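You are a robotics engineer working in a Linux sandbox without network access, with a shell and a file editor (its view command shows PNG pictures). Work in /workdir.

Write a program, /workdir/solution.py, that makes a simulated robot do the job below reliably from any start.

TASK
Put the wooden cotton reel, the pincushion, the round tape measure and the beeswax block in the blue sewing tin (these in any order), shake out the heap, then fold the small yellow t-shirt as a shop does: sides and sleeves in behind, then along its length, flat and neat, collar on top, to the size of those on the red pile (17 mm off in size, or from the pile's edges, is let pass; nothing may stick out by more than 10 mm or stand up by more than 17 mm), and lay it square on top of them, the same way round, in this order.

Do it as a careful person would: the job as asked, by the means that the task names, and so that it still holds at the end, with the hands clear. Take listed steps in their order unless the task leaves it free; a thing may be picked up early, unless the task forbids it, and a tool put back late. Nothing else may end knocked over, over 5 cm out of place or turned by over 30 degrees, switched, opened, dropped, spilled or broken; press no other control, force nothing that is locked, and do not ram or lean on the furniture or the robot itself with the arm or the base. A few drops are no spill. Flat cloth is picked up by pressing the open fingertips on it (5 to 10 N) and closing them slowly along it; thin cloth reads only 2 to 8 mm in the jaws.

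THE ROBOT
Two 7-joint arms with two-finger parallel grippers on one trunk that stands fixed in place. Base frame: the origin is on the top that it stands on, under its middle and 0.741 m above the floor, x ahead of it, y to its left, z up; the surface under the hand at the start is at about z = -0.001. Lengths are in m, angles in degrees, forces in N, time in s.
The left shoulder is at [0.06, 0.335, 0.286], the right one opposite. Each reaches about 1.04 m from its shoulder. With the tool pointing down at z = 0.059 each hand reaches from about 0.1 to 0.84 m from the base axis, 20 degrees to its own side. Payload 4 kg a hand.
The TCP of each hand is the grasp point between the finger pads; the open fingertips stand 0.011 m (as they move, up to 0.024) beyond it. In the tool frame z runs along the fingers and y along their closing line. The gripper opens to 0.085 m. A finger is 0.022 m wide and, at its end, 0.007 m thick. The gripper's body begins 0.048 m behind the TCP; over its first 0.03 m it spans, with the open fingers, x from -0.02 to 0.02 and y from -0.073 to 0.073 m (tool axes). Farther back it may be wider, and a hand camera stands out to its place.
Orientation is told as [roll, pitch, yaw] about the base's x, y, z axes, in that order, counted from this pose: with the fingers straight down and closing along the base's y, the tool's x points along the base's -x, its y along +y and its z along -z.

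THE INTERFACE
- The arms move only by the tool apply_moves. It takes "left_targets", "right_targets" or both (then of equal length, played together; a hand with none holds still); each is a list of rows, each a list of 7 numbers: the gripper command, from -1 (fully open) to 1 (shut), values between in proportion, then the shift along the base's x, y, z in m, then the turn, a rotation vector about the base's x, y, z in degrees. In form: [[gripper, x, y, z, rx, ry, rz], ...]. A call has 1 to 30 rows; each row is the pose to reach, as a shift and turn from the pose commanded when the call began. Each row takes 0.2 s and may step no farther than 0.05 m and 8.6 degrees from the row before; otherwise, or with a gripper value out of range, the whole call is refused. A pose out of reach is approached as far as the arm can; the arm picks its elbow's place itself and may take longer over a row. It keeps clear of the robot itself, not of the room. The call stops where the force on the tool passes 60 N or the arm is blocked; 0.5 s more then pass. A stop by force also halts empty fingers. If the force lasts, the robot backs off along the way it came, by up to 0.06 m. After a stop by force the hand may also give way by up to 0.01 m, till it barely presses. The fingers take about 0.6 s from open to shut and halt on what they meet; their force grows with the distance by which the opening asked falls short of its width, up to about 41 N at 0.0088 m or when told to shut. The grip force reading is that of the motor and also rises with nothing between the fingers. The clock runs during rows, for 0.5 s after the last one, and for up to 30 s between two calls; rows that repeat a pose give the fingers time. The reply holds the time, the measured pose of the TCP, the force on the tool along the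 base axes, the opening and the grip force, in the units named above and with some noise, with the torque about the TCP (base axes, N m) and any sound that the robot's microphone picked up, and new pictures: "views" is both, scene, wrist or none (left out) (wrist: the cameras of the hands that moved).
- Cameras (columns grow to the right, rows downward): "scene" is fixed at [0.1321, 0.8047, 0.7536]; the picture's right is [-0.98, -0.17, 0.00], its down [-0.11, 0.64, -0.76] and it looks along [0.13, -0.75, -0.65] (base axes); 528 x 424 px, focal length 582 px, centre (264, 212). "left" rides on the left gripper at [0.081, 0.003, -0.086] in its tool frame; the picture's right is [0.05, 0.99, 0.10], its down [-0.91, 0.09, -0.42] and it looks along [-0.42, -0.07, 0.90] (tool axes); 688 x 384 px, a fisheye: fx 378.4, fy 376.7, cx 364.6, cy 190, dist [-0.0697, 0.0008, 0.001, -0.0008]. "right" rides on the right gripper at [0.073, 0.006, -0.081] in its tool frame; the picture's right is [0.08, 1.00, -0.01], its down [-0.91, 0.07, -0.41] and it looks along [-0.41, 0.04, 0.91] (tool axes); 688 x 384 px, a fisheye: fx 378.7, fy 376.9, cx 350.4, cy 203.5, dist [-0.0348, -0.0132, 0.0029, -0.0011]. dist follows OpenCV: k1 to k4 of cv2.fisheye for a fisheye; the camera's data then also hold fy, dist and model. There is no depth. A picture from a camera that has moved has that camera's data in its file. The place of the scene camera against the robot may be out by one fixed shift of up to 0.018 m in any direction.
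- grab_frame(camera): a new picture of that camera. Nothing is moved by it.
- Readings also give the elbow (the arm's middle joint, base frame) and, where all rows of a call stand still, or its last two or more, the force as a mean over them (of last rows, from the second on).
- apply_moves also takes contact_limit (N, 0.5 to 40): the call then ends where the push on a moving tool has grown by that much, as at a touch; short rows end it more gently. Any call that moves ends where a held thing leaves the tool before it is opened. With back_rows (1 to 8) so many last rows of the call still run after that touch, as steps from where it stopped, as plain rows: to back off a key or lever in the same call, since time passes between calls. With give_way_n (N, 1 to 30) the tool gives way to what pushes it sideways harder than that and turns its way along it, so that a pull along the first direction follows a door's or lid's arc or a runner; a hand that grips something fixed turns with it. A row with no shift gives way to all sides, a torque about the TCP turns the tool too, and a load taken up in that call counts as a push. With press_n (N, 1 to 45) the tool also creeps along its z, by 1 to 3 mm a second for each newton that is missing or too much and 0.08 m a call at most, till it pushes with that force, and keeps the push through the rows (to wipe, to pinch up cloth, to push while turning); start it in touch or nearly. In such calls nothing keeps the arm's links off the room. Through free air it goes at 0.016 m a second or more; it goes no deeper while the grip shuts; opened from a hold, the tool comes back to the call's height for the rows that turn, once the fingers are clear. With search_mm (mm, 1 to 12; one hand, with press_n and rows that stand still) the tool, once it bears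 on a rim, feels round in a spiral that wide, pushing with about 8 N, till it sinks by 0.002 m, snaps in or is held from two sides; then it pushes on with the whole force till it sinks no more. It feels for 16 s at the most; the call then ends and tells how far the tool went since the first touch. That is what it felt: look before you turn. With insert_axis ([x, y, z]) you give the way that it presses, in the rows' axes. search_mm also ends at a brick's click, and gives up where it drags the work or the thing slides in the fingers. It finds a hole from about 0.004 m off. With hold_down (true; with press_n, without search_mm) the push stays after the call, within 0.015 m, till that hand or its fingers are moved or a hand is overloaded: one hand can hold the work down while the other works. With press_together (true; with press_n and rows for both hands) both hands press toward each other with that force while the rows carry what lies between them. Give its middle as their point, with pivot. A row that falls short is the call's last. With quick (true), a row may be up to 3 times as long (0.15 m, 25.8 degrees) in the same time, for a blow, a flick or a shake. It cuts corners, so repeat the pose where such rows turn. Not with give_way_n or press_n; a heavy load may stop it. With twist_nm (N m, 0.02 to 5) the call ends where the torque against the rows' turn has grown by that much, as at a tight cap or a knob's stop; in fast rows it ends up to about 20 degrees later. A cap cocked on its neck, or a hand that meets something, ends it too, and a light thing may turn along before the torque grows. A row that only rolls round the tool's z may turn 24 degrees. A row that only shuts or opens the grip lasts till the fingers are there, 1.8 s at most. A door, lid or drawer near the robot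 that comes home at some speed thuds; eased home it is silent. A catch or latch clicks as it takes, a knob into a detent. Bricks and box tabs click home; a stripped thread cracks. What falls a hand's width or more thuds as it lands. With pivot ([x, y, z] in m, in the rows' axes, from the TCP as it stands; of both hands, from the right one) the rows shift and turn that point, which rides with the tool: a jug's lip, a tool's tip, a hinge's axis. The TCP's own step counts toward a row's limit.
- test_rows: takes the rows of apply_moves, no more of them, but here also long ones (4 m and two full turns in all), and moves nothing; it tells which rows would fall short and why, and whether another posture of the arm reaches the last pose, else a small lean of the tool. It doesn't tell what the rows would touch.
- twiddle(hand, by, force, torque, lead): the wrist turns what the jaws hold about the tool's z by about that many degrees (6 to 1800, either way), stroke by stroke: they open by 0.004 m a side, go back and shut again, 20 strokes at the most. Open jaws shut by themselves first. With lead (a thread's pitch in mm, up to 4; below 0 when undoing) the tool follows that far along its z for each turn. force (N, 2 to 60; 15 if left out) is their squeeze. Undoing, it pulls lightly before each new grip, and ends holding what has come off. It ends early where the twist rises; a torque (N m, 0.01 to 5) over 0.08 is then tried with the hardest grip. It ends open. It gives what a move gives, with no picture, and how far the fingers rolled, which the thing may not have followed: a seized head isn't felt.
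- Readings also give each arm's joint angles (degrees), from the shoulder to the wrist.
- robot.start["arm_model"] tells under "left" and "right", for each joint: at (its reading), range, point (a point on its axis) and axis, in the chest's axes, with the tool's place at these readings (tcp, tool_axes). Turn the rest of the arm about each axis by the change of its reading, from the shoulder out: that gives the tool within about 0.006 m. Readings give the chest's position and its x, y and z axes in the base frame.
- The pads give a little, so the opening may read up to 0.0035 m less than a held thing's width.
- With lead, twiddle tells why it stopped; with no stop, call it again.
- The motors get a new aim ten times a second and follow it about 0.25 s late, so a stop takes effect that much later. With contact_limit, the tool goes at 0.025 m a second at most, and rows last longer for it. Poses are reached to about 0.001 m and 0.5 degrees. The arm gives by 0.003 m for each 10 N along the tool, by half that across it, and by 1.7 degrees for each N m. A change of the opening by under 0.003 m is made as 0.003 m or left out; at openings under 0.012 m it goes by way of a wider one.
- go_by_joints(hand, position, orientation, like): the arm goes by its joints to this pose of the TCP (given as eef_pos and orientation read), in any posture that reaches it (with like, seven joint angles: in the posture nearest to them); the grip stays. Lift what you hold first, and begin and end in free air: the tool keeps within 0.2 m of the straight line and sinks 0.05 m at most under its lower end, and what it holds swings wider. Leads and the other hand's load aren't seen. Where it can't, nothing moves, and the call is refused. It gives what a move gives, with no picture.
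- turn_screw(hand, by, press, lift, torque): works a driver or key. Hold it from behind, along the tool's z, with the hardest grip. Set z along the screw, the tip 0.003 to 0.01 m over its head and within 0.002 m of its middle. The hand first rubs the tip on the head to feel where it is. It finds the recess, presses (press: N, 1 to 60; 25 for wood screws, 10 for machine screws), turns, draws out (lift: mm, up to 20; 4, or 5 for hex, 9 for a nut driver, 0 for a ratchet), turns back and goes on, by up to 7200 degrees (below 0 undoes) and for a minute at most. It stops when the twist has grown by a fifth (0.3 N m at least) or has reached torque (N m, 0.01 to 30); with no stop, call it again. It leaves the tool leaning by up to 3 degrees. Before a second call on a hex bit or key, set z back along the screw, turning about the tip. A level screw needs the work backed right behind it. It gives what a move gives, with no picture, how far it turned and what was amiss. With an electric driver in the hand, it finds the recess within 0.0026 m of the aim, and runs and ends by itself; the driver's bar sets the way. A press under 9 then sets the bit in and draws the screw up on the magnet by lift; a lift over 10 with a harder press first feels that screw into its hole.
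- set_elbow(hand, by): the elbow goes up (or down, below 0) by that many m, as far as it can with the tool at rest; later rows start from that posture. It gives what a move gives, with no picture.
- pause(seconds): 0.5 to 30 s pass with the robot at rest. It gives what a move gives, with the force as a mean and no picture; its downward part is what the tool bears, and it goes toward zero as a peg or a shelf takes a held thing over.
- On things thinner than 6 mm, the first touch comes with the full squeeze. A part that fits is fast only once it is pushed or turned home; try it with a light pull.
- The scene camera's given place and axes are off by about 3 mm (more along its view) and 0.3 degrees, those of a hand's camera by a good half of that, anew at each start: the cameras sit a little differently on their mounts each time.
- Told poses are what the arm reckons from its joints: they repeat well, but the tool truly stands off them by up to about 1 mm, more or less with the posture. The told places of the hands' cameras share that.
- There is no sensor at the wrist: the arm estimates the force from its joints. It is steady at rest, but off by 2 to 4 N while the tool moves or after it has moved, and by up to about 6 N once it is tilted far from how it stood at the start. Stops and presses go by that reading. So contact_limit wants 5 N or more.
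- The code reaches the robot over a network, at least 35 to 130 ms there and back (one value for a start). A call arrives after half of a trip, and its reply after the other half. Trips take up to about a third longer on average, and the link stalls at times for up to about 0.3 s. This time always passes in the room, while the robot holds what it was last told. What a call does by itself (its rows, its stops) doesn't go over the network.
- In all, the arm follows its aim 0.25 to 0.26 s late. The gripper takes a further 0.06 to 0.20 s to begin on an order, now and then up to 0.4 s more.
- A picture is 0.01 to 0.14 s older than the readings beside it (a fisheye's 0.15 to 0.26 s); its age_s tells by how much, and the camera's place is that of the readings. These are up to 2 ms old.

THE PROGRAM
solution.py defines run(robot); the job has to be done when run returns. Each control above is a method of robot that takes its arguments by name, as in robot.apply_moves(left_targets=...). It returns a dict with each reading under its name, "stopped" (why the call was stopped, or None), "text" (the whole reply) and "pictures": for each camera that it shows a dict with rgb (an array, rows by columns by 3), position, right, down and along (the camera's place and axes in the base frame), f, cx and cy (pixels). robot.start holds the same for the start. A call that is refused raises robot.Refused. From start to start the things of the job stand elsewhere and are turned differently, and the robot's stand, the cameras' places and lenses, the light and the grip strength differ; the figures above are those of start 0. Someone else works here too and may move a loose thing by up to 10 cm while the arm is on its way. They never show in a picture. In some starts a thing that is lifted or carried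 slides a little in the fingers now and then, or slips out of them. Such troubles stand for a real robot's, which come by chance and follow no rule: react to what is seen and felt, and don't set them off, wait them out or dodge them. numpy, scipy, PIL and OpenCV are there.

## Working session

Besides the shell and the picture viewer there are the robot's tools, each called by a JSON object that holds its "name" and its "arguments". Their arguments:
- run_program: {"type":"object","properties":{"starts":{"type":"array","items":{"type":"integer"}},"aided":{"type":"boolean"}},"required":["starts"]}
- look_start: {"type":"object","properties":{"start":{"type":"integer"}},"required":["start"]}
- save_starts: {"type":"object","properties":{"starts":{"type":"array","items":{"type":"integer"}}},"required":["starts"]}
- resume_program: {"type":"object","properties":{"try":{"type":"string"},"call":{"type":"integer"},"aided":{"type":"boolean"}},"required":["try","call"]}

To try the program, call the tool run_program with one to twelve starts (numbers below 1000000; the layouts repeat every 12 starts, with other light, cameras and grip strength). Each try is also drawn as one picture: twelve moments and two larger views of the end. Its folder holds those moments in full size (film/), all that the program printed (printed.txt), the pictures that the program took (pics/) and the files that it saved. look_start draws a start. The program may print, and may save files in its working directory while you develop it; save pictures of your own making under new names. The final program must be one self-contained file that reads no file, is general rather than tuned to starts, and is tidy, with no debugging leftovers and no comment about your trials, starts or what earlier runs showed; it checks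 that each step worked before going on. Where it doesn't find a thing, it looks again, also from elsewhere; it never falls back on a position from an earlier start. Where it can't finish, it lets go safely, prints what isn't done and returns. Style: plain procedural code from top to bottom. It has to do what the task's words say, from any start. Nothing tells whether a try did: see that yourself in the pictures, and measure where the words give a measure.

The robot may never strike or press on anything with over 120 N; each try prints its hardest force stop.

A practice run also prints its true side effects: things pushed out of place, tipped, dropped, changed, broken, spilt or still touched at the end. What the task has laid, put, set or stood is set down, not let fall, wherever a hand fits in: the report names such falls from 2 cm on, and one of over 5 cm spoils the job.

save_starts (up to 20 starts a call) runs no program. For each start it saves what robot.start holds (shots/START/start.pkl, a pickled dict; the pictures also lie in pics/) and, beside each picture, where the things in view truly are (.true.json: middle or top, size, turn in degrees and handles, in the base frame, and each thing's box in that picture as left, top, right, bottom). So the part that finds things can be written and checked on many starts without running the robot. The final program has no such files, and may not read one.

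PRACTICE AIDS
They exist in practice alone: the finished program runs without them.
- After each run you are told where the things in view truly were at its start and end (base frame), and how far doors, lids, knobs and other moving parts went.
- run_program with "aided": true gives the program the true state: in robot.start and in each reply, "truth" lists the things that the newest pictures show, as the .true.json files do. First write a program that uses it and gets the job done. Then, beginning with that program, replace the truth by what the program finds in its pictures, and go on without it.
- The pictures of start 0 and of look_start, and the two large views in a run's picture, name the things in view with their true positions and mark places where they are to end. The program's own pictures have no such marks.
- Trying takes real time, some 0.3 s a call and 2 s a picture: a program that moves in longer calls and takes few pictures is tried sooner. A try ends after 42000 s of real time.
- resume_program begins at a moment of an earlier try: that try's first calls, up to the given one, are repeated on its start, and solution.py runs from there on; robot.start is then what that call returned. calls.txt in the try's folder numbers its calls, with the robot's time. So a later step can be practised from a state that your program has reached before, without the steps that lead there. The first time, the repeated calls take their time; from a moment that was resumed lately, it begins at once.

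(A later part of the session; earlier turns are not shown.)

```bash
cd /workdir; cat dev/e_cloth.py; cat dev/c_room.py
```

```text
# ---------------------------------------------------------------- handling cloth

SIDE = {'left': 1, 'right': -1}
WIDTH = 0.178                       # of the folded shirt
DIAGONAL = 0.455                    # from a held sleeve to the held far corner of the hem

# The shirt's outline on the folding place: laid down by a sleeve and the far corner of the hem, and lying open.
ACROSS = np.array([(-124, 262), (-146, 184), (-110, 160), (-130, -236), (-112, -252), (-54, -184), (76, -100), (96, -142),
                   (172, -130), (180, -26), (154, 102), (86, 190), (-20, 240)]) / 1000
OPEN = np.array([(-200, -160), (45, -162), (35, -200), (110, -245), (175, -175), (222, -55), (222, 55), (175, 175),
                 (110, 245), (35, 200), (45, 162), (-200, 160)]) / 1000
STRIP = np.clip(OPEN, [-1, -WIDTH / 2], [1, WIDTH / 2])


def cloth_map(pictures, frame, height):
    """Where the pictures show yellow cloth round a frame, and where they show the table at all."""
    yellow, known = from_above(pictures, yellowness, frame, REACH, height)
    yellow *= free_room(out_of(frame, grid(REACH, CELL)), but='pile') > 0
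    return cv2.morphologyEx((yellow > 0.22).astype(np.uint8), cv2.MORPH_OPEN, disc(3)), known


def see_cloth(frame, points, height=0.004, heights=(0.42, 0.52, 0.6), rounds=3):
    """The outline of the yellow cloth in a frame, from pictures of these points and of where it goes on beyond them."""
    pictures = []
    for _ in range(rounds):
        pictures += view(points, heights, enough=0.95)
        st['cloth'], known = cloth_map(pictures, frame, height)
        outline = outline_of(st['cloth'])
        if outline is None or area(outline) < 0.002:
            outline, points = None, patch(frame, (-0.3, -0.3), (0.3, 0.3))
            continue
        unseen = ~known & (cv2.dilate(filled(outline).astype(np.uint8), disc(3)) > 0)
        if unseen.sum() < 25:
            break
        points = out_of(frame, grid(REACH, CELL)[~known & (cv2.dilate(unseen.astype(np.uint8), disc(15)) > 0)][::20], height)
    if outline is None:
        raise Failed('the yellow shirt is not to be seen')
    return outline


def print_shows(outline):
    """Whether the newest map shows the shirt's print, which is on its front."""
    inner = cv2.erode(filled(outline).astype(np.uint8), disc(15))
    return (inner > st['cloth']).sum() * CELL ** 2 > 0.0006


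def walk(outline, index, distance):
    """The place on an outline that lies this far on from one of its points, and the way out there."""
    smooth = ndimage.gaussian_filter1d(np.roll(outline, -index, 0), 3, axis=0, mode='wrap')
    run = np.cumsum(length(np.diff(smooth, axis=0, prepend=smooth[:1])))
    k = np.abs(run - distance % run[-1]).argmin()
    along = unit(smooth[(k + 10) % len(smooth)] - smooth[k - 10])
    return smooth[k], np.array([along[1], -along[0]])


def plan_pinch(spots, then={}, gap=0.04, sweep=1.0):
    """A plan to pinch up cloth at spots (place, bearing of the outer finger) and go on by the waypoints `then`.

    With a sweep of 1 the inner finger stays at the place while the outer one comes to it.
    """
    paths, shifts = {}, {}
    for hand, (place, out) in spots.items():
        shifts[hand], axes = sweep * gap / 2 * heading(out), tool(out + 90)
        middle = place + shifts[hand]
        middle[2] += level(patch(np.r_[middle[:2], out], (-gap / 2 - 0.008, -0.012), (gap / 2 + 0.008, 0.012)))
        paths[hand] = [(middle + up * UP, axes, slack) for up, slack in ((0.13, 46), (0.05, -35), (0, -35))] + then.get(hand, [])
    gaps, st['gap'] = st['gap'], dict(st['gap'], **dict.fromkeys(spots, gap))
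    best, st['gap'] = plan_either_way(paths), gaps
    return dict(best, gap=gap, shifts=shifts)


def pinch(best):
    """Pinch as planned, a little farther in where the jaws stay empty, and give the waypoints that are to follow."""
    begin(best)
    empty = best['path']
    for deeper in (0, 0.4, 0.8):
        inward = {hand: -deeper * best['shifts'][hand] for hand in empty}
        move({hand: [(path[1][0] + inward[hand], path[1][1], best['gap']), (path[2][0] + inward[hand] + 0.008 * UP, path[2][1])]
              for hand, path in empty.items()})
        parts = np.r_[0, 0, 0, np.linspace(0, 1, 7)]
        rows = {hand + '_targets': [[grip_value(best['gap'] * (1 - part)), *(-part * best['shifts'][hand]), 0, 0, 0] for part in parts]
                for hand in empty}
        command('apply_moves', **rows, press_n=8)
        st['gap'].update(dict.fromkeys(empty, 0.0))
        empty = {hand: path for hand, path in empty.items() if jaw(hand) < 0.0008}
        expect(all(jaw(hand) < 0.017 for hand in best['path']), 'the fingers hold more than cloth')
        if not empty:
            return {hand: path[3:] for hand, path in best['path'].items()}
        move({hand: [(pose(hand)[0] + 0.012 * UP,), (None, None, 0.025)] for hand in empty})
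    raise Failed('the fingers find no cloth')


def kept(moved):
    if not moved:
        raise Failed('the cloth left a hand')


def release():
    """Lower whatever the hands hold, open them and go clear."""
    hands = [hand for hand in HANDS if holds(hand)]
    low = {hand: at(pose(hand)[0], level(pose(hand)[0]) + 0.05) for hand in hands}
    if any(pose(hand)[0][2] > low[hand][2] for hand in hands):
        with contextlib.suppress(Failed):
            carry({hand: [(np.minimum(low[hand], pose(hand)[0]), upright(hand), 86)] for hand in hands})
    if hands:
        with contextlib.suppress(Failed):
            move({hand: [(None, None, 0.035)] for hand in hands})
            carry({hand: [(pose(hand)[0] + 0.12 * UP, upright(hand), 46)] for hand in hands})


def abreast(frame, width, stations, axes):
    """Waypoints for both hands side by side over a frame: (forward, height, lean allowed) each."""
    return {hand: [(out_of(frame, (x, SIDE[hand] * width / 2), height), axes[hand], slack) for x, height, slack in stations]
            for hand in HANDS}


def shake():
    swing = 0.035 * heading(st['place'][2])
    paths = {hand: [(pose(hand)[0] + f * swing, upright(hand), 60) for f in (1, 1, -1, -1, 1, 1, 0)] for hand in HANDS}
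    kept(carry(paths, pace=0.1, rest=3, quick=True))


def plan_tip(hand, frame, outline, tip, deep, closings, then=((0.0, 0.37, 60), (0.17, 0.29, 60), (-0.11, 0.04, 46))):
    """A plan to pinch the cloth a little way in from a tip of its outline, with the closing line turned from it by one of some angles."""
    inward = unit(outline[length(outline - tip) < 0.05].mean(0) - tip)
    return cheapest((plan_pinch({hand: (out_of(frame, tip + deep * inward), closing)},
                                abreast(st['across'], DIAGONAL, then, dict.fromkeys(HANDS, tool(closing + 90))), 0.02 + deep, sweep=0)
                     for closing in frame[2] + bearing(inward) + np.array(closings)), BARRED)


def take_tip(frame, outline, tip):
    """Take a tip of the cloth with the left hand; where that is out of its reach, the right hand draws it nearer first."""
    deep, closings = 0.035 if level(out_of(frame, outline)) == PILE[2] else 0.018, (0, 45, -45, 90)
    best = plan_tip('left', frame, outline, tip, deep, closings)
    if best['cost'] >= BARRED:
        pinch(plan_tip('right', frame, outline, tip, deep, closings, then=()))
        frame, (start, _), axes = st['place'], pose('right'), upright('right')
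        carry({'right': [(start + 0.12 * UP, axes, 60), (at(frame, 0.12), axes, 60)]})
        release()
        outline = see_cloth(frame, patch(frame, (-0.12, -0.12), (0.12, 0.12)), 0.01, rounds=1)
        best = plan_tip('left', frame, outline, outline[length(outline).argmin()], 0.018, closings)
    pinch(best)


def take_tail():
    """Let the shirt hang from the left hand, lay its lowest part on the table and take its tip with the right hand."""
    place, axes = st['place'], upright('left')
    path = [(pose('left')[0] + 0.1 * UP, axes, 46), (out_of(place, (-0.07, -0.1), 0.57), axes, 86),
            (out_of(place, (-0.08, -0.12), 0.52), axes, 86), (out_of(place, (0.06, 0.24), 0.24), axes, 60)]
    make_way('right', arm_balls('left', plan({'left': path}, True)['q']['left']).reshape(-1, 4))
    kept(carry({'left': path[:2]}, rest=2))
    kept(carry({'left': path[2:]}))
    frame = shifted(np.r_[path[3][0][:2], bearing(path[2][0] - path[3][0])], 0.3)
    outline = see_cloth(frame, patch(frame, (-0.06, -0.13), (0.14, 0.13)), heights=(0.33, 0.42), rounds=1)
    tip = outline[(length(outline - [-0.3, 0]) - 0.35 * outline[:, 1]).argmax()]
    pinch(plan_tip('right', frame, outline, tip, 0.03, (90, 55, 125, 20)))


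def lay_across():
    """Stretch the shirt between the hands, shake it out, lay it down and give its outline."""
    axes = {hand: upright(hand) for hand in HANDS}
    raised = abreast(st['across'], DIAGONAL, [(0.0, 0.37, 60)], axes)
    kept(carry({hand: [(pose(hand)[0] + 0.06 * UP, axes[hand], 46)] + raised[hand] for hand in HANDS}))
    shake()
    carry(abreast(st['across'], DIAGONAL - 0.01, [(0.17, 0.31, 60), (0.17, 0.27, 60), (-0.11, 0.02, 35)], axes))
    release()
    return see_cloth(st['across'], patch(st['across'], (-0.1, -0.2), (0.2, 0.2)), 0.008, rounds=2)


def plan_shoulders(outline):
    """A plan to take the shoulders of a shirt that lies across, let it hang and lay it open."""
    place, spots = st['across'], {}
    cuff = (outline @ [0.8, -0.6]).argmax()
    for hand in HANDS:
        point, out = walk(outline, cuff, 0.29 + SIDE[hand] * (0.072 + P['wide'][hand]))
        ways = [(out_of(place, point - 0.028 * out), place[2] + bearing(out) + skew) for skew in (0, 25, -25, 45, -45)]
        spots[hand] = cheapest((dict(plan_pinch({hand: way}), way=way) for way in ways), 15)['way']
    stations = [(0.03, 0.15, 60), (-0.1, 0.42, 60), *[(-0.23, 0.41, 60)] * 3, (-0.22, 0.36, 60), (-0.12, 0.3, 60), (0.15, 0.06, 46), (0.165, 0.008, 35)]
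    return plan_pinch(spots, abreast(st['place'], 0.12 + 0.9 * sum(P['wide'].values()), stations, dict.fromkeys(HANDS, tool(place[2] + 90))))


def edge(outline, xs, side):
    """How far an outline reaches to one side at these places along it."""
    level = np.abs(outline[:, 0] - np.asarray(xs)[..., None]) < 1.5 * CELL
    return side * np.where(level, side * outline[:, 1], -1).max(-1)


def lined_up(frame, outline):
    """A frame along the shirt's middle with its origin half a shirt from the hem, and the outline in it."""
    for _ in range(3):
        hem = np.median(edge(outline[:, ::-1], np.linspace(-0.06, 0.06, 7), -1))
        xs = hem + np.linspace(0.06, 0.18, 7)
        slope, offset = np.polyfit(xs, (edge(outline, xs, 1) + edge(outline, xs, -1)) / 2, 1)
        shift = np.array([hem + 0.2, offset + slope * (hem + 0.2), np.degrees(np.arctan(slope))])
        frame, outline = shifted(frame, *shift), into(shift, outline)
    return frame, outline


def arc(start, reach, skew, out, end, lean, aside):
    """Waypoints that turn held cloth over a line `reach` inward of it, leave it `end` above the surface and go clear."""
    line, path = start - reach * heading(out), []
    end += level(patch(np.r_[line[:2], out], (-reach - 0.03, -0.02), (-reach + 0.03, 0.02)))
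    for angle in range(30, 181, 30):
        part = angle / 180
        across, up, _ = [reach - 0.004 * part, reach, 0] * heading(angle)
        path.append((line + across * heading(out) + (0.003 + 0.85 * up + end * part) * UP + min(1, 2 * part) * aside,
                     tool(out + 90 + skew * (1 - P['mirror'] * part), lean * max(0, 1.5 * part - 0.5), out), 46))
    away = path[-1][0] - 0.03 * heading(out)
    return path + [(away + up * UP, *path[-1][1:]) for up in (0.02, 0.1)]


def plan_fold(grips, out, end, gap, lean, stretch=0.0):
    """A plan to pinch cloth at two grips (place, distance from the fold, skew of the jaws) and fold it over."""
    middle = (grips[0][0] + grips[1][0]) / 2
    order = sorted((HANDS, HANDS[::-1]), key=lambda hands: sum(length(grip[0] - shoulder(hand)) ** 2 for hand, grip in zip(hands, grips)))
    return cheapest((plan_pinch({hand: (place, out + skew) for hand, (place, _, skew) in zip(hands, grips)},
                                {hand: arc(*grip, out, end, lean, stretch * unit(grip[0] - middle)) for hand, grip in zip(hands, grips)}, gap)
                     for hands in order), 20)


def plan_side(frame, outline, side, line):
    """A plan to fold a side in by its hem and its sleeve."""
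    sleeve = np.arange(0.03, 0.14, 0.004)
    cuff = sleeve[(ndimage.uniform_filter1d(side * edge(outline, sleeve, side), 7) + P['high'] * sleeve).argmax()]

    hem = np.median(edge(outline[:, ::-1], side * np.linspace(0.1, 0.13, 5), -1))

    def grip(x, deep, more, skew=0):
        y = edge(outline, max(x, hem + 0.035), side) - side * deep
        return out_of(frame, (x, y)), side * (y - line) + more, side * skew

    return cheapest((plan_fold([grip(hem + 0.04 - skew / 4000, 0.024, P['more'][0], skew), grip(cuff, deep, P['more'][1])], frame[2] + 90 * side, 0.012, 0.04, 30)
                     for skew, deep in ((0, 0.024), (35, 0.024), (0, 0.045), (55, 0.024), (80, 0.024), (35, 0.06))), 60)


def plan_length(frame, outline):
    """A plan to fold the collar end over the hem end by the shoulders."""
    ys = np.array(P['ys']) + (edge(outline, 0.1, 1) + edge(outline, 0.1, -1)) / 2
    xs, line = edge(outline[:, ::-1], ys, 1), outline[:, 0].max() - PILE[0] - 0.007
    return cheapest((plan_fold([(out_of(frame, (x, y), 0.003), x - line, skew) for x, y, skew in zip(xs - deep, ys, skews)],
                               frame[2], 0.015, gap, 10, P['stretch'])
                     for skews in ((0, 0), (0, 35), (-35, 0)) for deep, gap in ((P['deep'], P['deep'] + 0.01), (0.035, 0.036))), 60)


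def lead_cloth(best, pace=0.03):
    """Pinch cloth, lead it as planned and open the fingers on the last two steps; give the place that it got to."""
    then = pinch(best)
    arrived = move({hand: path[:-2] for hand, path in then.items()}, pace)
    end = np.mean([pose(hand)[0] for hand in then], 0)
    if arrived:
        move({hand: [(None, None, 0.025)] + path[-2:] for hand, path in then.items()}, 0.02)
    release()
    return end


def packet_of(frame, outline):
    """The frame of a folded shirt (x toward the collar, as about in the given frame) and the outline in it."""
    for _ in range(3):
        middle = (outline.min(0) + outline.max(0)) / 2
        xs, ys = middle[0] + np.linspace(-0.085, 0.05, 12), middle[1] + np.linspace(-0.07, 0.07, 12)
        left, right, fold = edge(outline, xs, 1), edge(outline, xs, -1), edge(outline[:, ::-1], ys, -1)
        slope = (np.polyfit(xs, left, 1)[0] + np.polyfit(xs, right, 1)[0] - np.polyfit(ys, fold, 1)[0]) / 3
        shift = np.array([(np.median(fold) + outline[:, 0].max()) / 2, np.median(left + right) / 2, np.degrees(np.arctan(slope))])
        frame, outline = shifted(frame, *shift), into(shift, outline)
    return frame, outline


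# ---------------------------------------------------------------- finding things

BOARD = (0.29, 0.19, 0.011)         # sizes: length, width, height
TIN, TIN_FLOOR, TIN_FULL = (0.17, 0.14, 0.035), 0.004, 0.046
PILE = (0.229, 0.189, 0.042)
BASKET = (0.3, 0.23, 0.085)
SIZES = {'pincushion': (0.048, 0.048, 0.04), 'tape measure': (0.05, 0.05, 0.018),
         'reel': (0.032, 0.032, 0.042), 'beeswax': (0.045, 0.028, 0.02)}

# How each thing looks from above: length, width, corner radius and height of its outline, and its colour.
LOOKS = {'board': (0.285, 0.185, 0, 0.011, not_table),
         'tin': (0.167, 0.137, 0.012, 0.033, blueness), 'pile': (0.206, 0.178, 0.012, 0.038, redness),
         'basket': (0.296, 0.226, 0.025, 0.075, not_table), 'pincushion': (0.048, 0.048, 0.024, 0.024, greenness),
         'tape measure': (0.05, 0.05, 0.025, 0.018, whiteness), 'reel': (0.032, 0.032, 0.016, 0.042, creaminess),
         'beeswax': (0.045, 0.028, 0.002, 0.02, creaminess)}
SURE = 0.72                         # the least score of a match that is believed


def level(points):
    """The height of the highest surface under some places: the table's, the board's or the pile's."""
    return max(size[2] * float(np.min(beside(st[name], size, points)) < 0) for name, size in (('board', BOARD), ('pile', PILE)))


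def free_room(points, but=None):
    """How far places on the table lie from its edges, the robot's feet and what stands on it."""
    along, out = np.moveaxis(into(st['table'], points), -1, 0)
    gaps = [along, out, TABLE[0] - along, TABLE[1] - out, length(points[..., :2]) - 0.05]
    gaps += [length(points[..., :2] - shoulder(hand)[:2]) - 0.055 for hand in HANDS]
    return np.min(gaps + [beside(*box, points) for name, box in st['boxes'].items() if name != but], 0)


def edge_directions(image, faint):
    """Cosine and sine of twice the direction of the edges in a map, fading where they are faint."""
    x, y = np.gradient(image, axis=(0, 1))
    return np.dstack([(x * x - y * y).sum(2), 2 * (x * y).sum(2)]) / ((x * x + y * y).sum(2, keepdims=True) + faint ** 2)


def template(name, yaw, cell):
    long, wide, corner, _, _ = LOOKS[name]
    out = (beside(np.array([0, 0, yaw]), (long - 2 * corner, wide - 2 * corner), grid(np.hypot(long, wide) / 2 + 2 * cell, cell)) - corner) / cell
    rim, inside, round_it = np.exp(-2 * out ** 2), out < 0, (out > 0) & (out < 0.1 * wide / cell)
    return np.dstack([edge_directions(out[..., None], 0.1) * rim[..., None] / rim.sum(),
                      0.6 * inside / inside.sum() - 0.4 * round_it / round_it.sum()]).astype(np.float32)


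def find(pictures, name, near, reach, base=0.0, but=()):
    """The best match for a thing within reach of a place and outside some boxes: its frame and how good it is."""
    long, wide, corner, height, colour = LOOKS[name]
    frame, cell = np.r_[near[:2], 0], max(long / 24, 0.002)
    yaws = np.arange(0, 180, 5.0) if 2 * corner < long else np.zeros(1)
    while True:
        half = np.hypot(long, wide) / 2 + 2 * cell
        points, total, weights = out_of(frame, grid(half + reach, cell), base + height), 0, 1e-4
        for picture in pictures:
            layers = np.dstack([np.log(picture['rgb'] + 40.0), np.clip(colour(picture), 0, 1)])
            values, weight = sample(picture, cv2.GaussianBlur(layers, (0, 0), np.clip(350 * cell, 1, 5)), points)
            weight = cv2.erode(weight, disc(1))[..., None]
            total, weights = total + weight * np.dstack([edge_directions(values[..., :3], 0.03 + 6 * min(cell, 0.01)), values[..., 3]]), weights + weight
        total[beside(shifted(st['table'], TABLE[0] / 2, TABLE[1] / 2), TABLE, points) > 0.02] = 0
        for box in but:
            total[beside(*box, points) < 0] = 0
        scores = np.array([cv2.matchTemplate((total / weights).astype(np.float32), template(name, yaw, cell), cv2.TM_CCORR) for yaw in yaws])
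        k, *spot = np.unravel_index(scores.argmax(), scores.shape)
        frame = np.r_[out_of(frame, (np.array(spot) - (len(scores[k]) - 1) / 2) * cell)[:2], frame[2] + yaws[k]]
        if cell < max(0.0011, long / 160):
            return frame, scores.max()
        reach, cell = 1.5 * cell, cell / 2.6
        yaws = np.degrees(2 * cell / long) * np.arange(-4, 5) if len(yaws) > 1 else yaws


def find_table(pictures):
    """The table's frame, in the corner of the two walls, from the edges of its green top."""
    rims = [np.zeros((0, 2))]
    for picture in pictures:
        red, green, blue = colours(picture)
        top = cv2.morphologyEx(((green > 1.13 * red) & (green > 1.08 * blue) & (green > 40)).astype(np.uint8), cv2.MORPH_OPEN, disc(2))
        contours, _ = cv2.findContours(top, cv2.RETR_EXTERNAL, cv2.CHAIN_APPROX_NONE)
        rims += [on_level(picture, contour[:, 0], 0)[:, :2] for contour in contours if cv2.contourArea(contour) > 3000]
    rim = np.vstack(rims)
    if len(rim) < 300:
        raise Failed('the table is not to be seen')
    angles = np.arange(-60, 60, 0.25)
    ahead = rim @ heading(angles)[:, :2].T
    at_wall = np.abs(ahead - np.percentile(ahead, 98, axis=0)) < 0.006
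    best = at_wall.sum(0).argmax()
    left = heading(angles[best] + 90)
    right_wall = min(np.percentile(rim @ left[:2], 0.5) - 0.008, shoulder('right') @ left - 0.1)
    corner = (np.median(ahead[at_wall[:, best], best]) + 0.008) * heading(angles[best]) + right_wall * left
    st['table'] = np.r_[corner[:2], angles[best] + 90]


def find_furnishings(pictures):
    """Find the board with the tin, the pile and the baskets; False if one of them is in doubt."""
    middle = out_of(st['table'], np.array(TABLE) / 2)
    st['tin'], tin = find(pictures, 'tin', middle, 0.7, BOARD[2])
    st['board'], board = find(pictures, 'board', st['tin'], 0.15)
    st['pile'], pile = find(pictures, 'pile', middle, 0.7, but=[(st['board'], BOARD)])
    st['boxes'], scores = {'pile': (st['pile'], PILE)}, [tin, board, pile]
    for name in ('one basket', 'other basket'):
        frame, score = find(pictures, 'basket', middle, 0.7, but=[(st['board'], BOARD), *st['boxes'].values()])
        st['boxes'][name] = (frame, BASKET)
        scores.append(score)
    return min(scores) > SURE


def feel_table():
    """Find the table's height by resting the fingertips on a bare place."""
    spots = patch(st['table'], (0.2, 0.14), (1.25, 0.38))
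    off_board = beside(st['board'], BOARD, spots)
    spots = spots[np.argsort(lack(np.minimum(free_room(spots), off_board), 0.07, 0.03) + off_board)[:4]]
    best = cheapest([plan({hand: [(spot + up * UP, upright(hand), slack) for up, slack in ((0.15, 25), (0.07, 8), (0, 0))]}, True)
                     for spot in spots for hand in HANDS])
    begin(best)
    (hand, (above, _, (spot, axes))), = best['path'].items()
    move({hand: [(spot + 0.016 * UP, axes, 0.02)]})
    for _ in range(8):
        before = pose(hand)[0][2]
        command('apply_moves', **{hand + '_targets': [[grip_value(0.02), 0, 0, 0, 0, 0, 0]] * 12}, press_n=7)
        if before - pose(hand)[0][2] < 0.002:
            st['table_z'] = pose(hand)[0][2]
            return move({hand: [above]})
    raise Failed('the table is not to be felt')


def survey():
    start = st['robot'].start
    pictures = [dict(start['pictures'][hand], hidden=robot_in(start['pictures'][hand], hand)) for hand in HANDS]
    find_table(pictures)
    for parts in (2, 4):
        for low, high in itertools.pairwise(np.linspace(0.05, TABLE[0] - 0.05, parts + 1)):
            points = patch(st['table'], (low, 0.1), (high, 0.68), 0.04)
            pictures += view(points, heights=(0.45, 0.55, 0.62), most=2, enough=0.88)
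            find_table(pictures)
        if find_furnishings(pictures):
            return feel_table()
    raise Failed('the tin, the pile or a basket is not to be seen')
```

```bash
cd /workdir; cat dev/b_vision.py; echo ------; cat dev/e.py; echo -----; cat dev/e_main.py; echo ------; cat dev/z_exp.py; echo -----; cat dev/z_dev.py
```

```text
# ---------------------------------------------------------------- pictures

CELL, REACH = 0.002, 0.4            # a pixel of a map of the table, and how far a map reaches from its middle


def project(picture, points):
    """Where points of the base frame lie in a hand camera's picture."""
    offset = np.asarray(points) - picture['position']
    x, y, z = offset @ picture['right'], offset @ picture['down'], offset @ picture['along']
    radius = np.hypot(x, y) + 1e-9
    angle = np.minimum(np.arctan2(radius, z), 1.35)
    scale = angle * np.polyval([*picture['dist'][::-1], 1], angle * angle) / radius
    return np.stack([picture['cx'] + picture['f'] * x * scale, picture['cy'] + picture['fy'] * y * scale], -1)


def rays(picture, pixels):
    """The directions in which a hand camera sees these pixels."""
    flat = (np.asarray(pixels, float) - [picture['cx'], picture['cy']]) / [picture['f'], picture['fy']]
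    angle = length(flat)
    for _ in range(8):
        angle = length(flat) / np.polyval([*picture['dist'][::-1], 1], angle * angle)
    across = unit(flat) @ np.array([picture['right'], picture['down']])
    return across * np.sin(angle)[..., None] + np.cos(angle)[..., None] * picture['along']


def on_level(picture, pixels, height):
    """Where these pixels lie if they are at this height above the table."""
    directions = rays(picture, pixels)
    return picture['position'] + directions * (st['table_z'] + height - picture['position'][2]) / np.minimum(directions[..., 2:], -0.01)


def robot_in(picture, hand):
    """The pixels that the robot's own parts hide."""
    hidden = np.zeros(picture['rgb'].shape[:2], np.uint8)
    tip, axes = pose(hand)
    half = jaw(hand) / 2
    for side in (-1, 1):
        finger = [(x, side * y, z) for x in (-0.014, 0.014) for y, z in
                  ((half - 0.002, 0.002), (half + 0.01, 0.002), (half - 0.002, -0.055), (half + 0.024, -0.05))]
        knuckle = [(x, side * y, z) for x in (-0.022, 0.022) for y, z in
                   ((half - 0.002, -0.04), (half + 0.022, -0.04), (0, -0.1), (half + 0.035, -0.1))]
        for part in (finger, knuckle):
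            cv2.fillConvexPoly(hidden, cv2.convexHull(project(picture, tip + part @ axes.T).astype(np.int32)), 1)
    links = [arm_balls(hand, joints(hand))[:12], arm_balls(OTHER[hand], joints(OTHER[hand]))]
    balls = np.vstack([MAST, *links, *((link[1:] + link[:-1]) / 2 for link in links)])
    sight = unit(balls[:, :3] - picture['position'])
    across = unit(np.cross(sight, [0.3, 0.5, 0.8]))
    rings = heading(np.arange(0, 360, 30))[:, :2] @ np.stack([across, np.cross(sight, across)], 1)
    for ring in project(picture, balls[:, None, :3] + rings * (balls[:, None, 3:] + 0.008))[sight @ picture['along'] > 0.2]:
        cv2.fillConvexPoly(hidden, ring.astype(np.int32), 1)
    return hidden > 0


def look(hand):
    """A new picture from a hand's camera."""
    picture = dict(st['robot'].grab_frame(camera=hand)['pictures'][hand])
    picture['hidden'] = robot_in(picture, hand)
    return picture


def colours(picture):
    return np.moveaxis(cv2.GaussianBlur(picture['rgb'].astype(np.float32), (0, 0), 0.8) + 1, -1, 0)


def yellowness(picture):
    red, green, blue = colours(picture)
    return (np.minimum(red, green) - blue) / (np.maximum(red, green) + 40)


def redness(picture):
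    red, green, _ = colours(picture)
    return 4 * (red - green) / (red + green)


def greenness(picture):
    red, green, blue = colours(picture)
    return 2.5 * (green - (red + blue) / 2 - np.maximum(np.maximum(red, blue) - green, 0)) / green


def blueness(picture):
    red, green, blue = colours(picture)
    return 3 * (blue - np.maximum(red, green)) / blue


def whiteness(picture):
    return colours(picture).min(0) / 100 - 0.8


def creaminess(picture):
    red, green, blue = colours(picture)
    return np.minimum(red, green) / 100 - 0.7 - np.maximum(blue - green, 0) / 50


def not_table(picture):
    return 3 * np.maximum.reduce([redness(picture), blueness(picture), 3 * yellowness(picture) - 0.4]) - 0.3


def grid(reach, cell):
    steps = cell * np.arange(-round(reach / cell), round(reach / cell) + 1)
    return np.stack(np.meshgrid(steps, steps, indexing='ij'), -1)


def sample(picture, values, points):
    """The values that a picture has at a grid of points, and how well it shows each of them."""
    pixels = project(picture, points).astype(np.float32)
    clear = cv2.distanceTransform(np.pad(~picture['hidden'][1:-1, 1:-1], 1).astype(np.uint8), cv2.DIST_L2, 3)
    steep = np.clip(unit(picture['position'] - points)[..., 2], 0, 1)
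    weight = cv2.remap(np.clip((clear - 1) / 10, 0, 1), pixels, None, cv2.INTER_LINEAR) * steep ** 6
    return cv2.remap(values.astype(np.float32), pixels, None, cv2.INTER_LINEAR), weight


def from_above(pictures, measure, frame, reach, height):
    """A map round a frame of what `measure` finds in the pictures, and where the map is known."""
    points = out_of(frame, grid(reach, CELL), height)
    values, weights = np.moveaxis([sample(picture, measure(picture), points) for picture in pictures], 1, 0)
    return (values * weights).sum(0) / (weights.sum(0) + 1e-9), weights.sum(0) > 1e-4


def read_cameras(start):
    """Each hand camera's data in its tool's frame, counted from the fingertips."""
    st['camera'] = {}
    for hand in HANDS:
        picture, (tip, axes) = start['pictures'][hand], pose(hand)
        st['camera'][hand] = dict(picture, position=(picture['position'] - tip) @ axes,
                                  **{key: picture[key] @ axes for key in ('right', 'down', 'along')})


def in_sight(hand, q, points):
    """For each posture, which points the camera would see above the fingers and past the other arm and the mast."""
    camera, (tip, axes, _, _) = st['camera'][hand], kinematics(hand, q)
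    pixels = project(camera, (points - tip[:, None]) @ axes)
    lowest = project(camera, [0.014, 0, 0])[1] - 6
    framed = (pixels > 8).all(-1) & (pixels < [camera['rgb'].shape[1] - 8, lowest]).all(-1)
    eye = (tip + axes @ camera['position'])[:, None]
    balls = np.vstack([MAST, arm_balls(OTHER[hand], joints(OTHER[hand])), arm_balls(hand, joints(hand))[:5]])
    to_balls, sight = balls[:, :3] - eye, points - eye
    along = np.clip(unit(sight) @ np.swapaxes(to_balls, 1, 2), 0, length(sight)[..., None])
    return framed & ((to_balls ** 2).sum(-1)[:, None] - along ** 2 > (balls[:, 3] + 0.012) ** 2).all(-1), sight


def view(points, heights=(0.42, 0.52, 0.6), most=2, enough=0.98):
    """Pictures by the empty hands that together show these points from above."""
    pictures, wanted = [], np.ones(len(points), bool)
    while len(pictures) < most and wanted.mean() > 1 - enough:
        middle, choices = points[wanted].mean(0), []
        aside = np.vstack([np.zeros(3), *(far * heading(np.arange(0, 360, 45)) for far in (0.1, 0.22))])
        eyes = np.array([at(middle + shift, height) for shift in aside for height in heights for _ in range(12)])
        for hand in (hand for hand in HANDS if not holds(hand)):
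            camera, other = st['camera'][hand], arm_balls(OTHER[hand], joints(OTHER[hand]))
            axes = np.tile([tool(facing) for facing in st['table'][2] + np.arange(0, 360, 30)], (len(eyes) // 12, 1, 1))
            swing = np.cross(axes @ rays(camera, [camera['cx'], 0.68 * camera['cy']]), unit(middle - eyes))
            axes = turn(unit(swing) * np.degrees(np.arcsin(length(swing)))[:, None]) @ axes
            q, there = postures(hand, eyes - axes @ camera['position'], axes, 0)
            cost = strain(hand, q, there, other) + np.abs(q - joints(hand)).max(1) / 60
            q, cost = np.vstack([joints(hand), q[cost < BARRED]]), np.r_[-1, cost[cost < BARRED]]
            seen, sight = in_sight(hand, q, points)
            cost += 40 * (1 - seen * np.abs(unit(sight)[..., 2]))[:, wanted].mean(1) + 10 * length(sight).mean(1)
            for i in np.argsort(cost)[:24]:
                direct = is_free(hand, joint_line(joints(hand), q[i]), other, (0, 0)).all()
                choices.append((cost[i] - 6 * direct, hand, q[i], seen[i]))
        for _, hand, q, seen in sorted(choices, key=lambda choice: choice[0]):
            if pictures and not (seen & wanted).any():
                return pictures
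            if go_to_posture(hand, q):
                break
        pictures.append(look(hand))
        wanted &= ~in_sight(hand, joints(hand)[None], points)[0][0]
    return pictures


def disc(radius):
    return cv2.getStructuringElement(cv2.MORPH_ELLIPSE, (2 * radius + 1, 2 * radius + 1))


def outline_of(mask):
    """The outline of a map's largest blob, anticlockwise from above, in the map's frame; None if there is none."""
    contours, _ = cv2.findContours(mask.astype(np.uint8), cv2.RETR_EXTERNAL, cv2.CHAIN_APPROX_NONE)
    if not contours:
        return None
    return (max(contours, key=cv2.contourArea)[:, 0, ::-1] - (len(mask) - 1) / 2) * CELL


def area(outline):
    return cv2.contourArea(outline.astype(np.float32))


def filled(outline, reach=REACH):
    mask = np.zeros((int(2 * reach / CELL + 1.5),) * 2, np.uint8)
    return cv2.fillPoly(mask, [np.round((np.asarray(outline)[:, ::-1] + reach) / CELL).astype(np.int32)], 1) > 0


def overlap(first, second):
    """The share that two outlines have in common."""
    first, second = filled(first), filled(second)
    return (first & second).sum() / max((first | second).sum(), 1)
------
def restore():
    from numpy import array
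    st.update({'table': array([  0.93183644,  -0.24683069, 129.        ]), 'table_z': np.float64(-0.005699926891893484), 'boxes': {'pile': (array([-0.11028338,  0.14783659, 48.10471422]), (0.229, 0.189, 0.042)), 'one basket': (array([ 0.51512935, -0.30312016, 36.83640319]), (0.3, 0.23, 0.085)), 'other basket': (array([-0.2358054 ,  0.418726  , 18.78448151]), (0.3, 0.23, 0.085)), 'tin': (array([ 0.24441812,  0.38694635, -6.83640319]), (0.17, 0.14, 0.046))}, 'pile': array([-0.11028338,  0.14783659, 48.10471422]), 'board': array([3.26923296e-01, 8.35350117e-02, 1.47457288e+02]), 'tin': array([ 0.24441812,  0.38694635, -6.83640319]), 'place': array([3.28132752e-01, 2.99216388e-02, 4.90000000e+01]), 'across': array([ 0.34922873,  0.09991738, 49.        ])}); st['boxes']['pile'] = (st['pile'], PILE)
def slide(packet, goal, spot, closing=90, push=8, gap=WIDEST):
    start, end = (out_of(f, spot, PILE[2] + 0.002) for f in (packet, goal)); goal = np.r_[goal[:2], packet[2] + wrap(goal[2] - packet[2])]
    swing = goal[2] - packet[2]; old, st['gap']['left'] = st['gap']['left'], gap; a = packet[2] + 90 + closing
    best = plan_either_way({'left': [(start + 0.09 * UP, tool(a), 35), (start + 0.04 * UP, tool(a), -25), (start, tool(a), -25), (end, tool(a + swing), -25), (end + 0.09 * UP, tool(a + swing), 35)]}); log('cost', best['cost'])
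    st['gap']['left'] = old
    path = best['path']['left']
    begin(best); move({'left': [(*path[0], gap), path[1], path[2]]})
    n = min(int(max(length(end - start) / 0.005, abs(swing) / 3, 4)), 22)
    frames = np.linspace(packet, goal, n + 1)[[0] * 5 + list(range(1, n + 1)) + [n] * 2]
    command('apply_moves', left_targets=[[grip_value(gap), *(out_of(f, spot) - out_of(packet, spot)), 0, 0, f[2] - packet[2]] for f in frames], press_n=push)
    log('## lag', into(goal, pose('left')[0]) - spot)
    snap('left')
    move({'left': [(pose('left')[0] + 0.03 * UP,), path[-1]]})
def main():
    restore(); packet = np.array(PACKET); fold = -0.123
    for k in range(3):
        swing = wrap(st['pile'][2] - packet[2])
        frames = np.linspace(packet, np.r_[st['pile'][:2], packet[2] + swing], 6)
        out = lambda y: beside(shifted(st['pile'], -0.008), (0.196, 0.178), placed(frames, np.array([(fold + 0.035, y - 0.046), (fold + 0.035, y + 0.046)]))).max()
        y = min(np.linspace(-0.035, 0.035, 15), key=lambda y: lack(-out(y), 0.015, 0.002) + abs(y - np.clip(swing / 600, -0.025, 0.025)) * 50); log('## y', y, out(y))
        slide(packet, st['pile'], (fold + 0.035, y), push=6)
        packet, o = see_packet(st['pile'].copy()); fold = fold_grip(o)[0] - GRIP_DEPTH
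traced('see_packet', lambda r: (r[0], r[1].min(0), r[1].max(0), round(miss(r[0]), 3), edges_off(*r))); traced('see_cloth')
def expect(true, trouble):
    if not true: log('## not:', trouble)
PACKET = (-0.044, 0.179, -10.3)
-----
def main():
    st['table_z'] = -0.004
    variants()
    try: job()
    finally: finish_measure()
def variants():
    n = which()[0]; P.update({16: dict(mirror=1), 28: dict(mirror=0), 19: dict(way=25), 11: dict(way=25)}.get(n, {})); log('## variant', P, which())
if 'DRY' in globals():
    SEEN = pickle.load(open('/workdir/dev/seen.pkl', 'rb'))
    def survey():
        n, zt = which(); st.update(SEEN[n % 12]); feel_table(); st['table_z'] = zt
    def see_things(): see_tin(st['board']); st['things'] = {}
    def fill_tin(): see_things()
    def see_tin(near): st['tin'] = near if near is not st['board'] else st['tin']; view(patch(near, (-0.14, -0.11), (0.14, 0.11), 0.02), (0.36, 0.42), enough=0.9)
    def place_tin(*a): return True
    def see_pile(): view(patch(st['pile'], (-0.14, -0.12), (0.14, 0.12), PILE[2]), (0.4, 0.48))
    FAKE = dict(take_tail=[np.array([[-50, 50], [-50, -50], [60, 0]]) / 1000], lay_across=[ACROSS], spread=[OPEN], fold=[np.clip(OPEN, [-1, -0.092], 1), np.clip(OPEN, [-1, -0.092], [1, 0.092])], see_packet=[CORNERS, CORNERS + [0, 0.012]])
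    def print_shows(o): return len(FAKE['see_packet']) < 2
    def see_cloth(frame, points, height=0.004, heights=(0.42, 0.52, 0.6), rounds=3):
        who = traceback.extract_stack()[-3].name
        o = into(frame, out_of(np.r_[st['heap'], st['table'][2] - 65], [(0.125, 0), (0, 0.08), (-0.09, 0.04), (-0.09, -0.04), (0, -0.08)]))
        if FAKE.get(who): o = FAKE[who].pop(0)
        elif who == 'see_packet': o = into(frame, out_of(st['pile'], CORNERS))
        view(points, heights, enough=0.95); return outline_of(filled(o))
traced('survey', lambda r: (st['table'], st['table_z'])); traced('fill_tin'); traced('see_pile', lambda r: st['pile']); traced('choose_place', lambda r: (into(st['table'], st['place']), st['place'][2] - st['table'][2] + 90, into(st['place'], st['across'])))
traced('move_tin', lambda r: st['tin']); traced('spread'); traced('see_packet', lambda r: (r[0], r[1].min(0), r[1].max(0), round(miss(r[0]), 3), edges_off(*r))); traced('best_route', lambda r: st.update(route=r))
traced('see_cloth'); traced('see_things', lambda r: np.array(list(st['things'].values())).ravel())
------
def layout(i, zt):
    global A
    st.update(table=np.array(LAY[i][0]), table_z=zt); A = st['table'][2] - 90
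    st['boxes'] = {k.replace('folded red t-shirt', 'pile'): (np.array(f), s) for k, (f, s) in LAY[i][1].items() if k not in ('mending board', 'blue sewing tin')}
    st['board'] = np.array(LAY[i][1]['mending board'][0]); st['tin'] = np.array(LAY[i][1]['blue sewing tin'][0]) + [0, 0, 90]
def T(u, v, h=0): return out_of(st['table'], (u, v), h)
def go(hand, p, axes, slack=0):
    begin(plan({hand: [(p, axes, slack)]}, True))
def own(i):
    s = DEV['shirt']; return np.array((s['own_corners'] + [s['neck']])[i])
def true_things(frame=None):
    st.setdefault('things', {})
    for p in view(patch(st['board'], (-0.15, -0.1), (0.15, 0.1), 0.02) if frame is None else patch(frame, (-0.1, -0.1), (0.1, 0.1), 0.02), heights=(0.33, 0.42), most=1):
        for t in p['truth']:
            for name in SIZES:
                if name in t['name']: st['things'][name] = np.r_[t['centre'][:2], t['yaw']]
            if t['name'] == 'blue sewing tin': st['tin'] = np.r_[t['centre'][:2], t['yaw'] + 90]
            if t['name'] == 'mending board': st['board'] = np.r_[t['centre'][:2], t['yaw']]
def observe(target, balls):
    eyes = np.array([T(u, v, h) for u in np.arange(0.3, 0.8, 0.05) for v in np.arange(0.2, 0.8, 0.05) for h in (0.15, 0.22, 0.3)])
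    d = target - eyes
    axes = np.array([tool(bearing(x), np.degrees(np.arccos(-unit(x)[2])) + 12, bearing(x)) for x in d])
    q, there = postures('right', eyes, axes, 0)
    cost = strain('right', q, there, balls) + 20 * np.abs(length(d) - 0.3) + BARRED * (ball_gap(arm_balls('right', q)[:, 6:], balls) < 0.04)
    cost += np.abs(q - joints('right')).max(1) / 40
    for i in np.argsort(cost)[:12]:
        if go_to_posture('right', q[i]): log('cost observer', cost[i], into(st['table'], eyes[i])); break
def measure(pile, hand='left', top=0.06):
    ps = view(patch(pile, (-0.16, -0.15), (0.16, 0.15), top), heights=(0.42, 0.5), most=1); hand = ps[0]['cam']
    tip, axes = pose(hand)
    for k in (1, 0):
        ways = [plan({hand: [(*pose(hand), 0), (tip + d * unit(axes[:, k] * [1, 1, 0]), axes, 0)]}) for d in (0.08, -0.08)]
        move({hand: cheapest(ways)['path'][hand][1:]}, rest=1); ps.append(look(hand))
    for p in ps: p.update(group=-DEV['n'], mid=at(pile), level=top)
    return ps
print = log
def traced(name, show=lambda r: ''):
    f = globals()[name]
    def g(*a, **k):
        r = f(*a, **k); log('##', name, 'call', DEV['n'], show(r)); keep(); return r
    globals()[name] = g
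_begin = begin
def begin(best):
    if best['cost'] > 40: log('cost', round(best['cost']), traceback.extract_stack()[-4].name); why(best)
    try: _begin(best)
    except Failed: log('goal', {h: (q[0], best['path'][h][0][0]) for h, q in best['q'].items()}, [joints(h) for h in HANDS]); raise
_overlap = overlap
def overlap(a, b): r = _overlap(a, b); log('## overlap', round(r, 2)); return r
def finish_measure():
    with contextlib.suppress(Exception): measure(st['pile'])
-----


# ======== development harness
import builtins, pickle, time, traceback
np.set_printoptions(precision=3, suppress=True, linewidth=200)
DEV = dict(n=0, shots=[], log=[], t0=time.time(), cpu=time.process_time())
def log(*a):
    with open('out.txt', 'a') as f: builtins.print(*a, file=f)
def keep():
    DEV.setdefault('states', {})[DEV['n']] = pickle.dumps({k: v for k, v in st.items() if k not in ('robot', 'now', 'arm')})
def command(name, **arguments):
    t = time.time(); t0 = st['now']['t']; cpu = time.process_time() - DEV['cpu']
    r = st['now'] = getattr(st['robot'], name)(**arguments)
    DEV['n'] += 1; DEV['cpu'] = time.process_time()
    hands = [h for h in HANDS if h + '_targets' in arguments or arguments.get('hand') == h]
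    s = f"[{DEV['n']}] {name[:5]} {time.time()-t:.0f}s t {r['t']} +{r['t']-t0:.1f}" + (f' cpu {cpu:.1f}' if cpu > 0.5 else '')
    for h in hands: s += f" | {h[0]} {pose(h)[0]} lean {np.degrees(np.arccos(min(1,-pose(h)[1][2,2]))):.0f} gap {r[h+'_finger_gap']} F {r[h+'_ft_force']} q {[round(x) for x in r[h+'_joint angles']]}"
    log(s)
    for l in r['text'].split('\n'):
        if l and not l.startswith(('t:', 'left_', 'right_', 'chest', 'left joints allow', 'right joints allow', 'truth', 'hardest', 'stops so')): log('    !!', l[:200])
    return r
def snap(*cams, tag=''):
    for c in cams:
        r = st['robot'].grab_frame(camera=c)
        DEV['n'] += 1
        DEV['shots'].append(dict(r['pictures'][c], cam=c, tag=tag, call=DEV['n'], truth=r.get('truth'), gap=dict(st['gap']), reading={k: v for k, v in st['now'].items() if k not in ('pictures', 'text', 'truth')}))
        tr = [x for x in r.get('truth') or [] if 'yellow' in x['name']]
        if tr: DEV['shirt'] = tr[0]
        log(f"[{DEV['n']}] snap#{len(DEV['shots'])-1} {c} {tag}", *[f"top {x['top_z']} open {x['lies_open']} own {x['own_corners']} neck {x['neck']}" for x in tr[:1] if c == cams[-1]])
    return DEV['shots'][-1]
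def look(hand):
    p = snap(hand); p['hidden'] = robot_in(p, hand); return p
_view = view
def view(points, *args, **options):
    ps = _view(points, *args, **options)
    for p in ps: p.update(group=DEV['n'], mid=points.mean(0), level=max(0.008, points[0, 2] - st['table_z']))
    return ps
def dev_finish():
    pickle.dump(DEV['shots'], open('shots.pkl', 'wb'))
    pickle.dump({k: v for k, v in st.items() if k not in ('robot', 'now')}, open('st.pkl', 'wb'))
    log('real total', round(time.time() - DEV['t0']))
def run(robot):
    st.update(robot=robot, now=robot.start, boxes={})
    st['gap'] = {h: (0.0 if jaw(h) < 0.02 else jaw(h)) for h in HANDS}
    read_arms(robot.start if 'arm_model' in robot.start else ARM0)
    read_cameras(robot.start if robot.start['t'] == 0 else {'pictures': {h: snap(h) for h in HANDS}})
    try: main()
    except Exception: log(traceback.format_exc())
    finally: dev_finish()
def why(best):
    for hand, q in best['q'].items():
        b = arm_balls(hand, q); o = arm_balls(OTHER[hand], best['q'][OTHER[hand]]) if OTHER[hand] in best['q'] else arm_balls(OTHER[hand], joints(OTHER[hand]))[:5]
        miss = length(kinematics(hand, q)[0] - [p for p, _ in best['path'][hand]])
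        for k, (s, g, og, jr) in enumerate(zip(strain(hand, q, miss < 0.002, o), room_gap(b), ball_gap(b, o), joint_room(hand, q))):
            if s > 8: log(f'why {hand[0]}{k}/{len(q)} s {s:.0f} room {g:.3f} other {og:.3f} joint {jr:.0f} miss {miss[k]:.3f}', q[k].round().astype(int), best['path'][hand][k][0])
```

```bash
cd /workdir; cat dev/off.py; cat dev/pk.py; cat dev/sc.py; cat dev/sum.sh; cat dev/embed.py; ls runs | tail -30
```

```text
"""offline access to the solution's functions"""
import sys,pickle,glob,os,json
from PIL import Image
for _f in ('a_motion','b_vision','c_room','d_things','e_cloth','f_pile','g_job','y_params'):
    if os.path.exists(f'/workdir/dev/{_f}.py'): exec(compile(open(f'/workdir/dev/{_f}.py').read(),f'/workdir/dev/{_f}.py','exec'))
np.set_printoptions(precision=3,suppress=True,linewidth=200)
_s=pickle.load(open('/workdir/shots/0/start.pkl','rb')); read_arms(_s)
def folder(r): return sorted(glob.glob('/workdir/runs/'+r.replace('.','_start')) or glob.glob(f'/workdir/runs/{r}*'))[-1]
def load(r):
    d=folder(r); s=pickle.load(open(d+'/st.pkl','rb')); s.pop('arm',None); s['boxes'].pop('tin',None); st.update(s)
    sh=pickle.load(open(d+'/shots.pkl','rb'))
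    for p in sh:
        if p['cam']!='scene' and 'hidden' not in p:
            use(p); p['hidden']=robot_in(p,p['cam'])
    return sh
def use(p):
    st['now']=p['reading']; st['gap']=p.get('gap') or {h:jaw(h) for h in HANDS}
def tiles(ims,cols=None,names=None):
    ims=[np.ascontiguousarray(i if i.ndim==3 else np.dstack([i]*3)).astype(np.uint8) for i in ims]
    for i,n in zip(ims,names or []): cv2.putText(i,str(n),(3,14),0,0.45,(255,255,255),1)
    cols=cols or min(len(ims),max(1,1600//ims[0].shape[1]))
    while len(ims)%cols: ims.append(0*ims[0])
    Image.fromarray(np.vstack([np.hstack(ims[k:k+cols]) for k in range(0,len(ims),cols)])).save('/workdir/pics/a.png')
def rgb_map(ps,frame,reach,h):
    return np.dstack([from_above(ps,lambda p:p['rgb'][...,i],frame,reach,h)[0] for i in range(3)]).astype(np.uint8)
def cloth_at(sh,call,frame,h=0.004,back=6):
    ps=[p for p in sh if call-back<=p['call']<=call]; use(ps[-1]); st['cloth'],known=cloth_map(ps,frame,h); return outline_of(st['cloth'])
_src=open('/workdir/dev/z_dev.py').read(); exec(_src[_src.index('def why'):]); log=print
import re
def groups_of(r):
    sh=load(r); groups=[]; cur=[]
    for l in open(folder(r)+'/out.txt'):
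        if ' apply ' in l or l.startswith('## see_pile'): cur=[]
        m=re.search(r'snap#(\d+)',l)
        if m: cur.append(sh[int(m[1])])
        if l.startswith('## see_cloth') and cur: groups.append(cur); cur=[]
    return groups
def shirt(ps): return [x for p in ps for x in p['truth'] or [] if 'yellow' in x['name']][0]
def T(u,v,h=0): return out_of(st['table'],(u,v),h)
"""pk.py RUN.START...: packet against the true top slab after each move"""
exec(open('/workdir/dev/off.py').read())
for r in sys.argv[1:]:
    gs=groups_of(r); s=''
    for ps in gs:
        if ps[0].get('level',0)<0.04: continue
        red=sorted([t for p in ps for t in p['truth'] or [] if 'red t' in t['name']],key=lambda t:t['centre'][2])
        f=st['pile'].copy()
        if red: t=red[-1]; f=np.r_[t['centre'][:2],f[2]+wrap(t['yaw']+90-f[2],180)]
        use(ps[-1]); st['cloth'],_=cloth_map(ps,f,ps[0]['level']); o=outline_of(st['cloth']); p,oo=packet_of(f,o)
        s+=f"\n  c{ps[-1]['call']} off {(into(f,p)*1000).round().astype(int)} {p[2]-f[2]:.1f} size {(np.ptp(oo,axis=0)*1000).round().astype(int)} edges {((np.r_[o.max(0),-o.min(0)]-np.tile(PILE[:2],2)/2)*1000).round().astype(int)}"
        if red: s+=f" slab {(into(st['pile'],f)*1000).round().astype(int)} {f[2]-st['pile'][2]:.0f} low {(into(f,red[0]['centre'])*1000).round().astype(int)} {wrap(red[0]['yaw']-t['yaw'],180):.0f}"
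        with contextlib.suppress(IndexError): s+=f" top {(shirt(ps)['top_z']-st['table_z']-0.042)*1000:.0f}"
    print(r,s)
"""sc.py reach scale cN run.start[:i,j] : maps at each see_cloth"""
exec(open('/workdir/dev/off.py').read())
import re
reach,scale=float(sys.argv[1]),float(sys.argv[2]); ims=[];names=[];cols=None; dflt=''
for a in sys.argv[3:]:
    if a.startswith('c'): cols=int(a[1:]); continue
    if a.startswith(':'): dflt=a[1:]; continue
    r,_,ix=a.partition(':'); ix=ix or dflt; sh=load(r); groups=[]; cur=[]
    for l in open(folder(r)+'/out.txt'):
        if ' apply ' in l or l.startswith('## see_pile'): cur=[]
        m=re.search(r'snap#(\d+)',l)
        if m: cur.append(sh[int(m[1])])
        if l.startswith('## see_cloth') and cur: groups.append(cur); cur=[]
    for i in ([int(x) for x in ix.split(',')] if ix else range(len(groups))):
        if i>=len(groups) or -i>len(groups): ims.append(None); names.append(''); continue
        ps=groups[i]; lv=ps[0].get('level',0.008); fr=st['pile'].copy() if lv>0.04 else st['place'].copy()
        o=outline_of(cv2.morphologyEx((from_above(ps,yellowness,fr,0.5,lv)[0]>0.25).astype(np.uint8),cv2.MORPH_OPEN,disc(5)))
        if o is not None and lv<0.04: fr[:2]=out_of(fr,(o.min(0)+o.max(0))/2)[:2]
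        CELL=0.002/scale; im=np.ascontiguousarray(rgb_map(ps,fr,reach,lv)[::-1,::-1]); n=len(im); px=lambda p:((reach-into(fr,p)[:,::-1])/CELL).astype(np.int32)
        for k in np.arange(0,2*reach,0.05): cv2.line(im,(int(k/CELL),n-6),(int(k/CELL),n),(255,255,255),1)
        if lv>0.04: cv2.polylines(im,[px(out_of(fr,CORNERS))],1,(255,255,255))
        for t in [x for p in ps for x in p['truth'] or [] if 'yellow' in x['name']][:1]:
            for c in px(t['own_corners']+[t['neck']]): cv2.circle(im,tuple(c.tolist()),2,(255,0,0),-1)
            cv2.putText(im,f"{t['top_z']-st['table_z']-0.042*(lv>0.04):.3f} {t['lies_open']}",(3,n-10),0,0.4,(255,255,255),1)
        CELL=0.002; ims.append(im); names.append(f'{r}:{i} c{ps[-1]["call"]}')
z=0*next(i for i in ims if i is not None)
tiles([z if i is None else i for i in ims],cols,names)
#!/bin/bash
for d in $(ls -d runs/$1_start* | sort -V); do f=$d/out.txt; echo -n "${d##*start}: "; grep -E "^## variant" $f | sed 's/.*} //' | tr '\n' ' ';  grep -E "^## survey" $f | sed 's/.*float64(//; s/\(.......\).*/\1/' | tr '\n' ' '; grep -E "^cost|^[A-Za-z.]*Error|Failed:|Starting|line .* in |^## overlap|^real" $f | sed 's/|.*//; s/ *File.*py", line [0-9]* *, in//; s/## overlap/ov/; s/Starting again with the shirt/AGAIN/' | grep -vE "^ (run|main|job|g)$" | tr '\n' ';' | cut -c1-${2:-330}; done
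"""embed.py RUN.START: python text that restores st"""
import pickle,sys,glob,numpy as np
s=pickle.load(open('/workdir/runs/'+sys.argv[1].replace('.','_start')+'/st.pkl','rb'))
s={k:s[k] for k in ('table','table_z','boxes','pile','board','tin','place','across')}
print('def restore():\n    from numpy import array\n    st.update('+repr(s).replace('\n',' ')+"); st['boxes']['pile'] = (st['pile'], PILE)")
030_start9
031_start0
031_start1
031_start10
031_start11
031_start2
031_start3
031_start4
031_start5
031_start6
031_start7
031_start8
031_start9
032_start0
032_start11
032_start16
032_start19
032_start2
032_start28
032_start31
032_start4
032_start5
032_start6
032_start7
032_start9
033_start0
033_start8
034_start7
035_start7
036_start7
```

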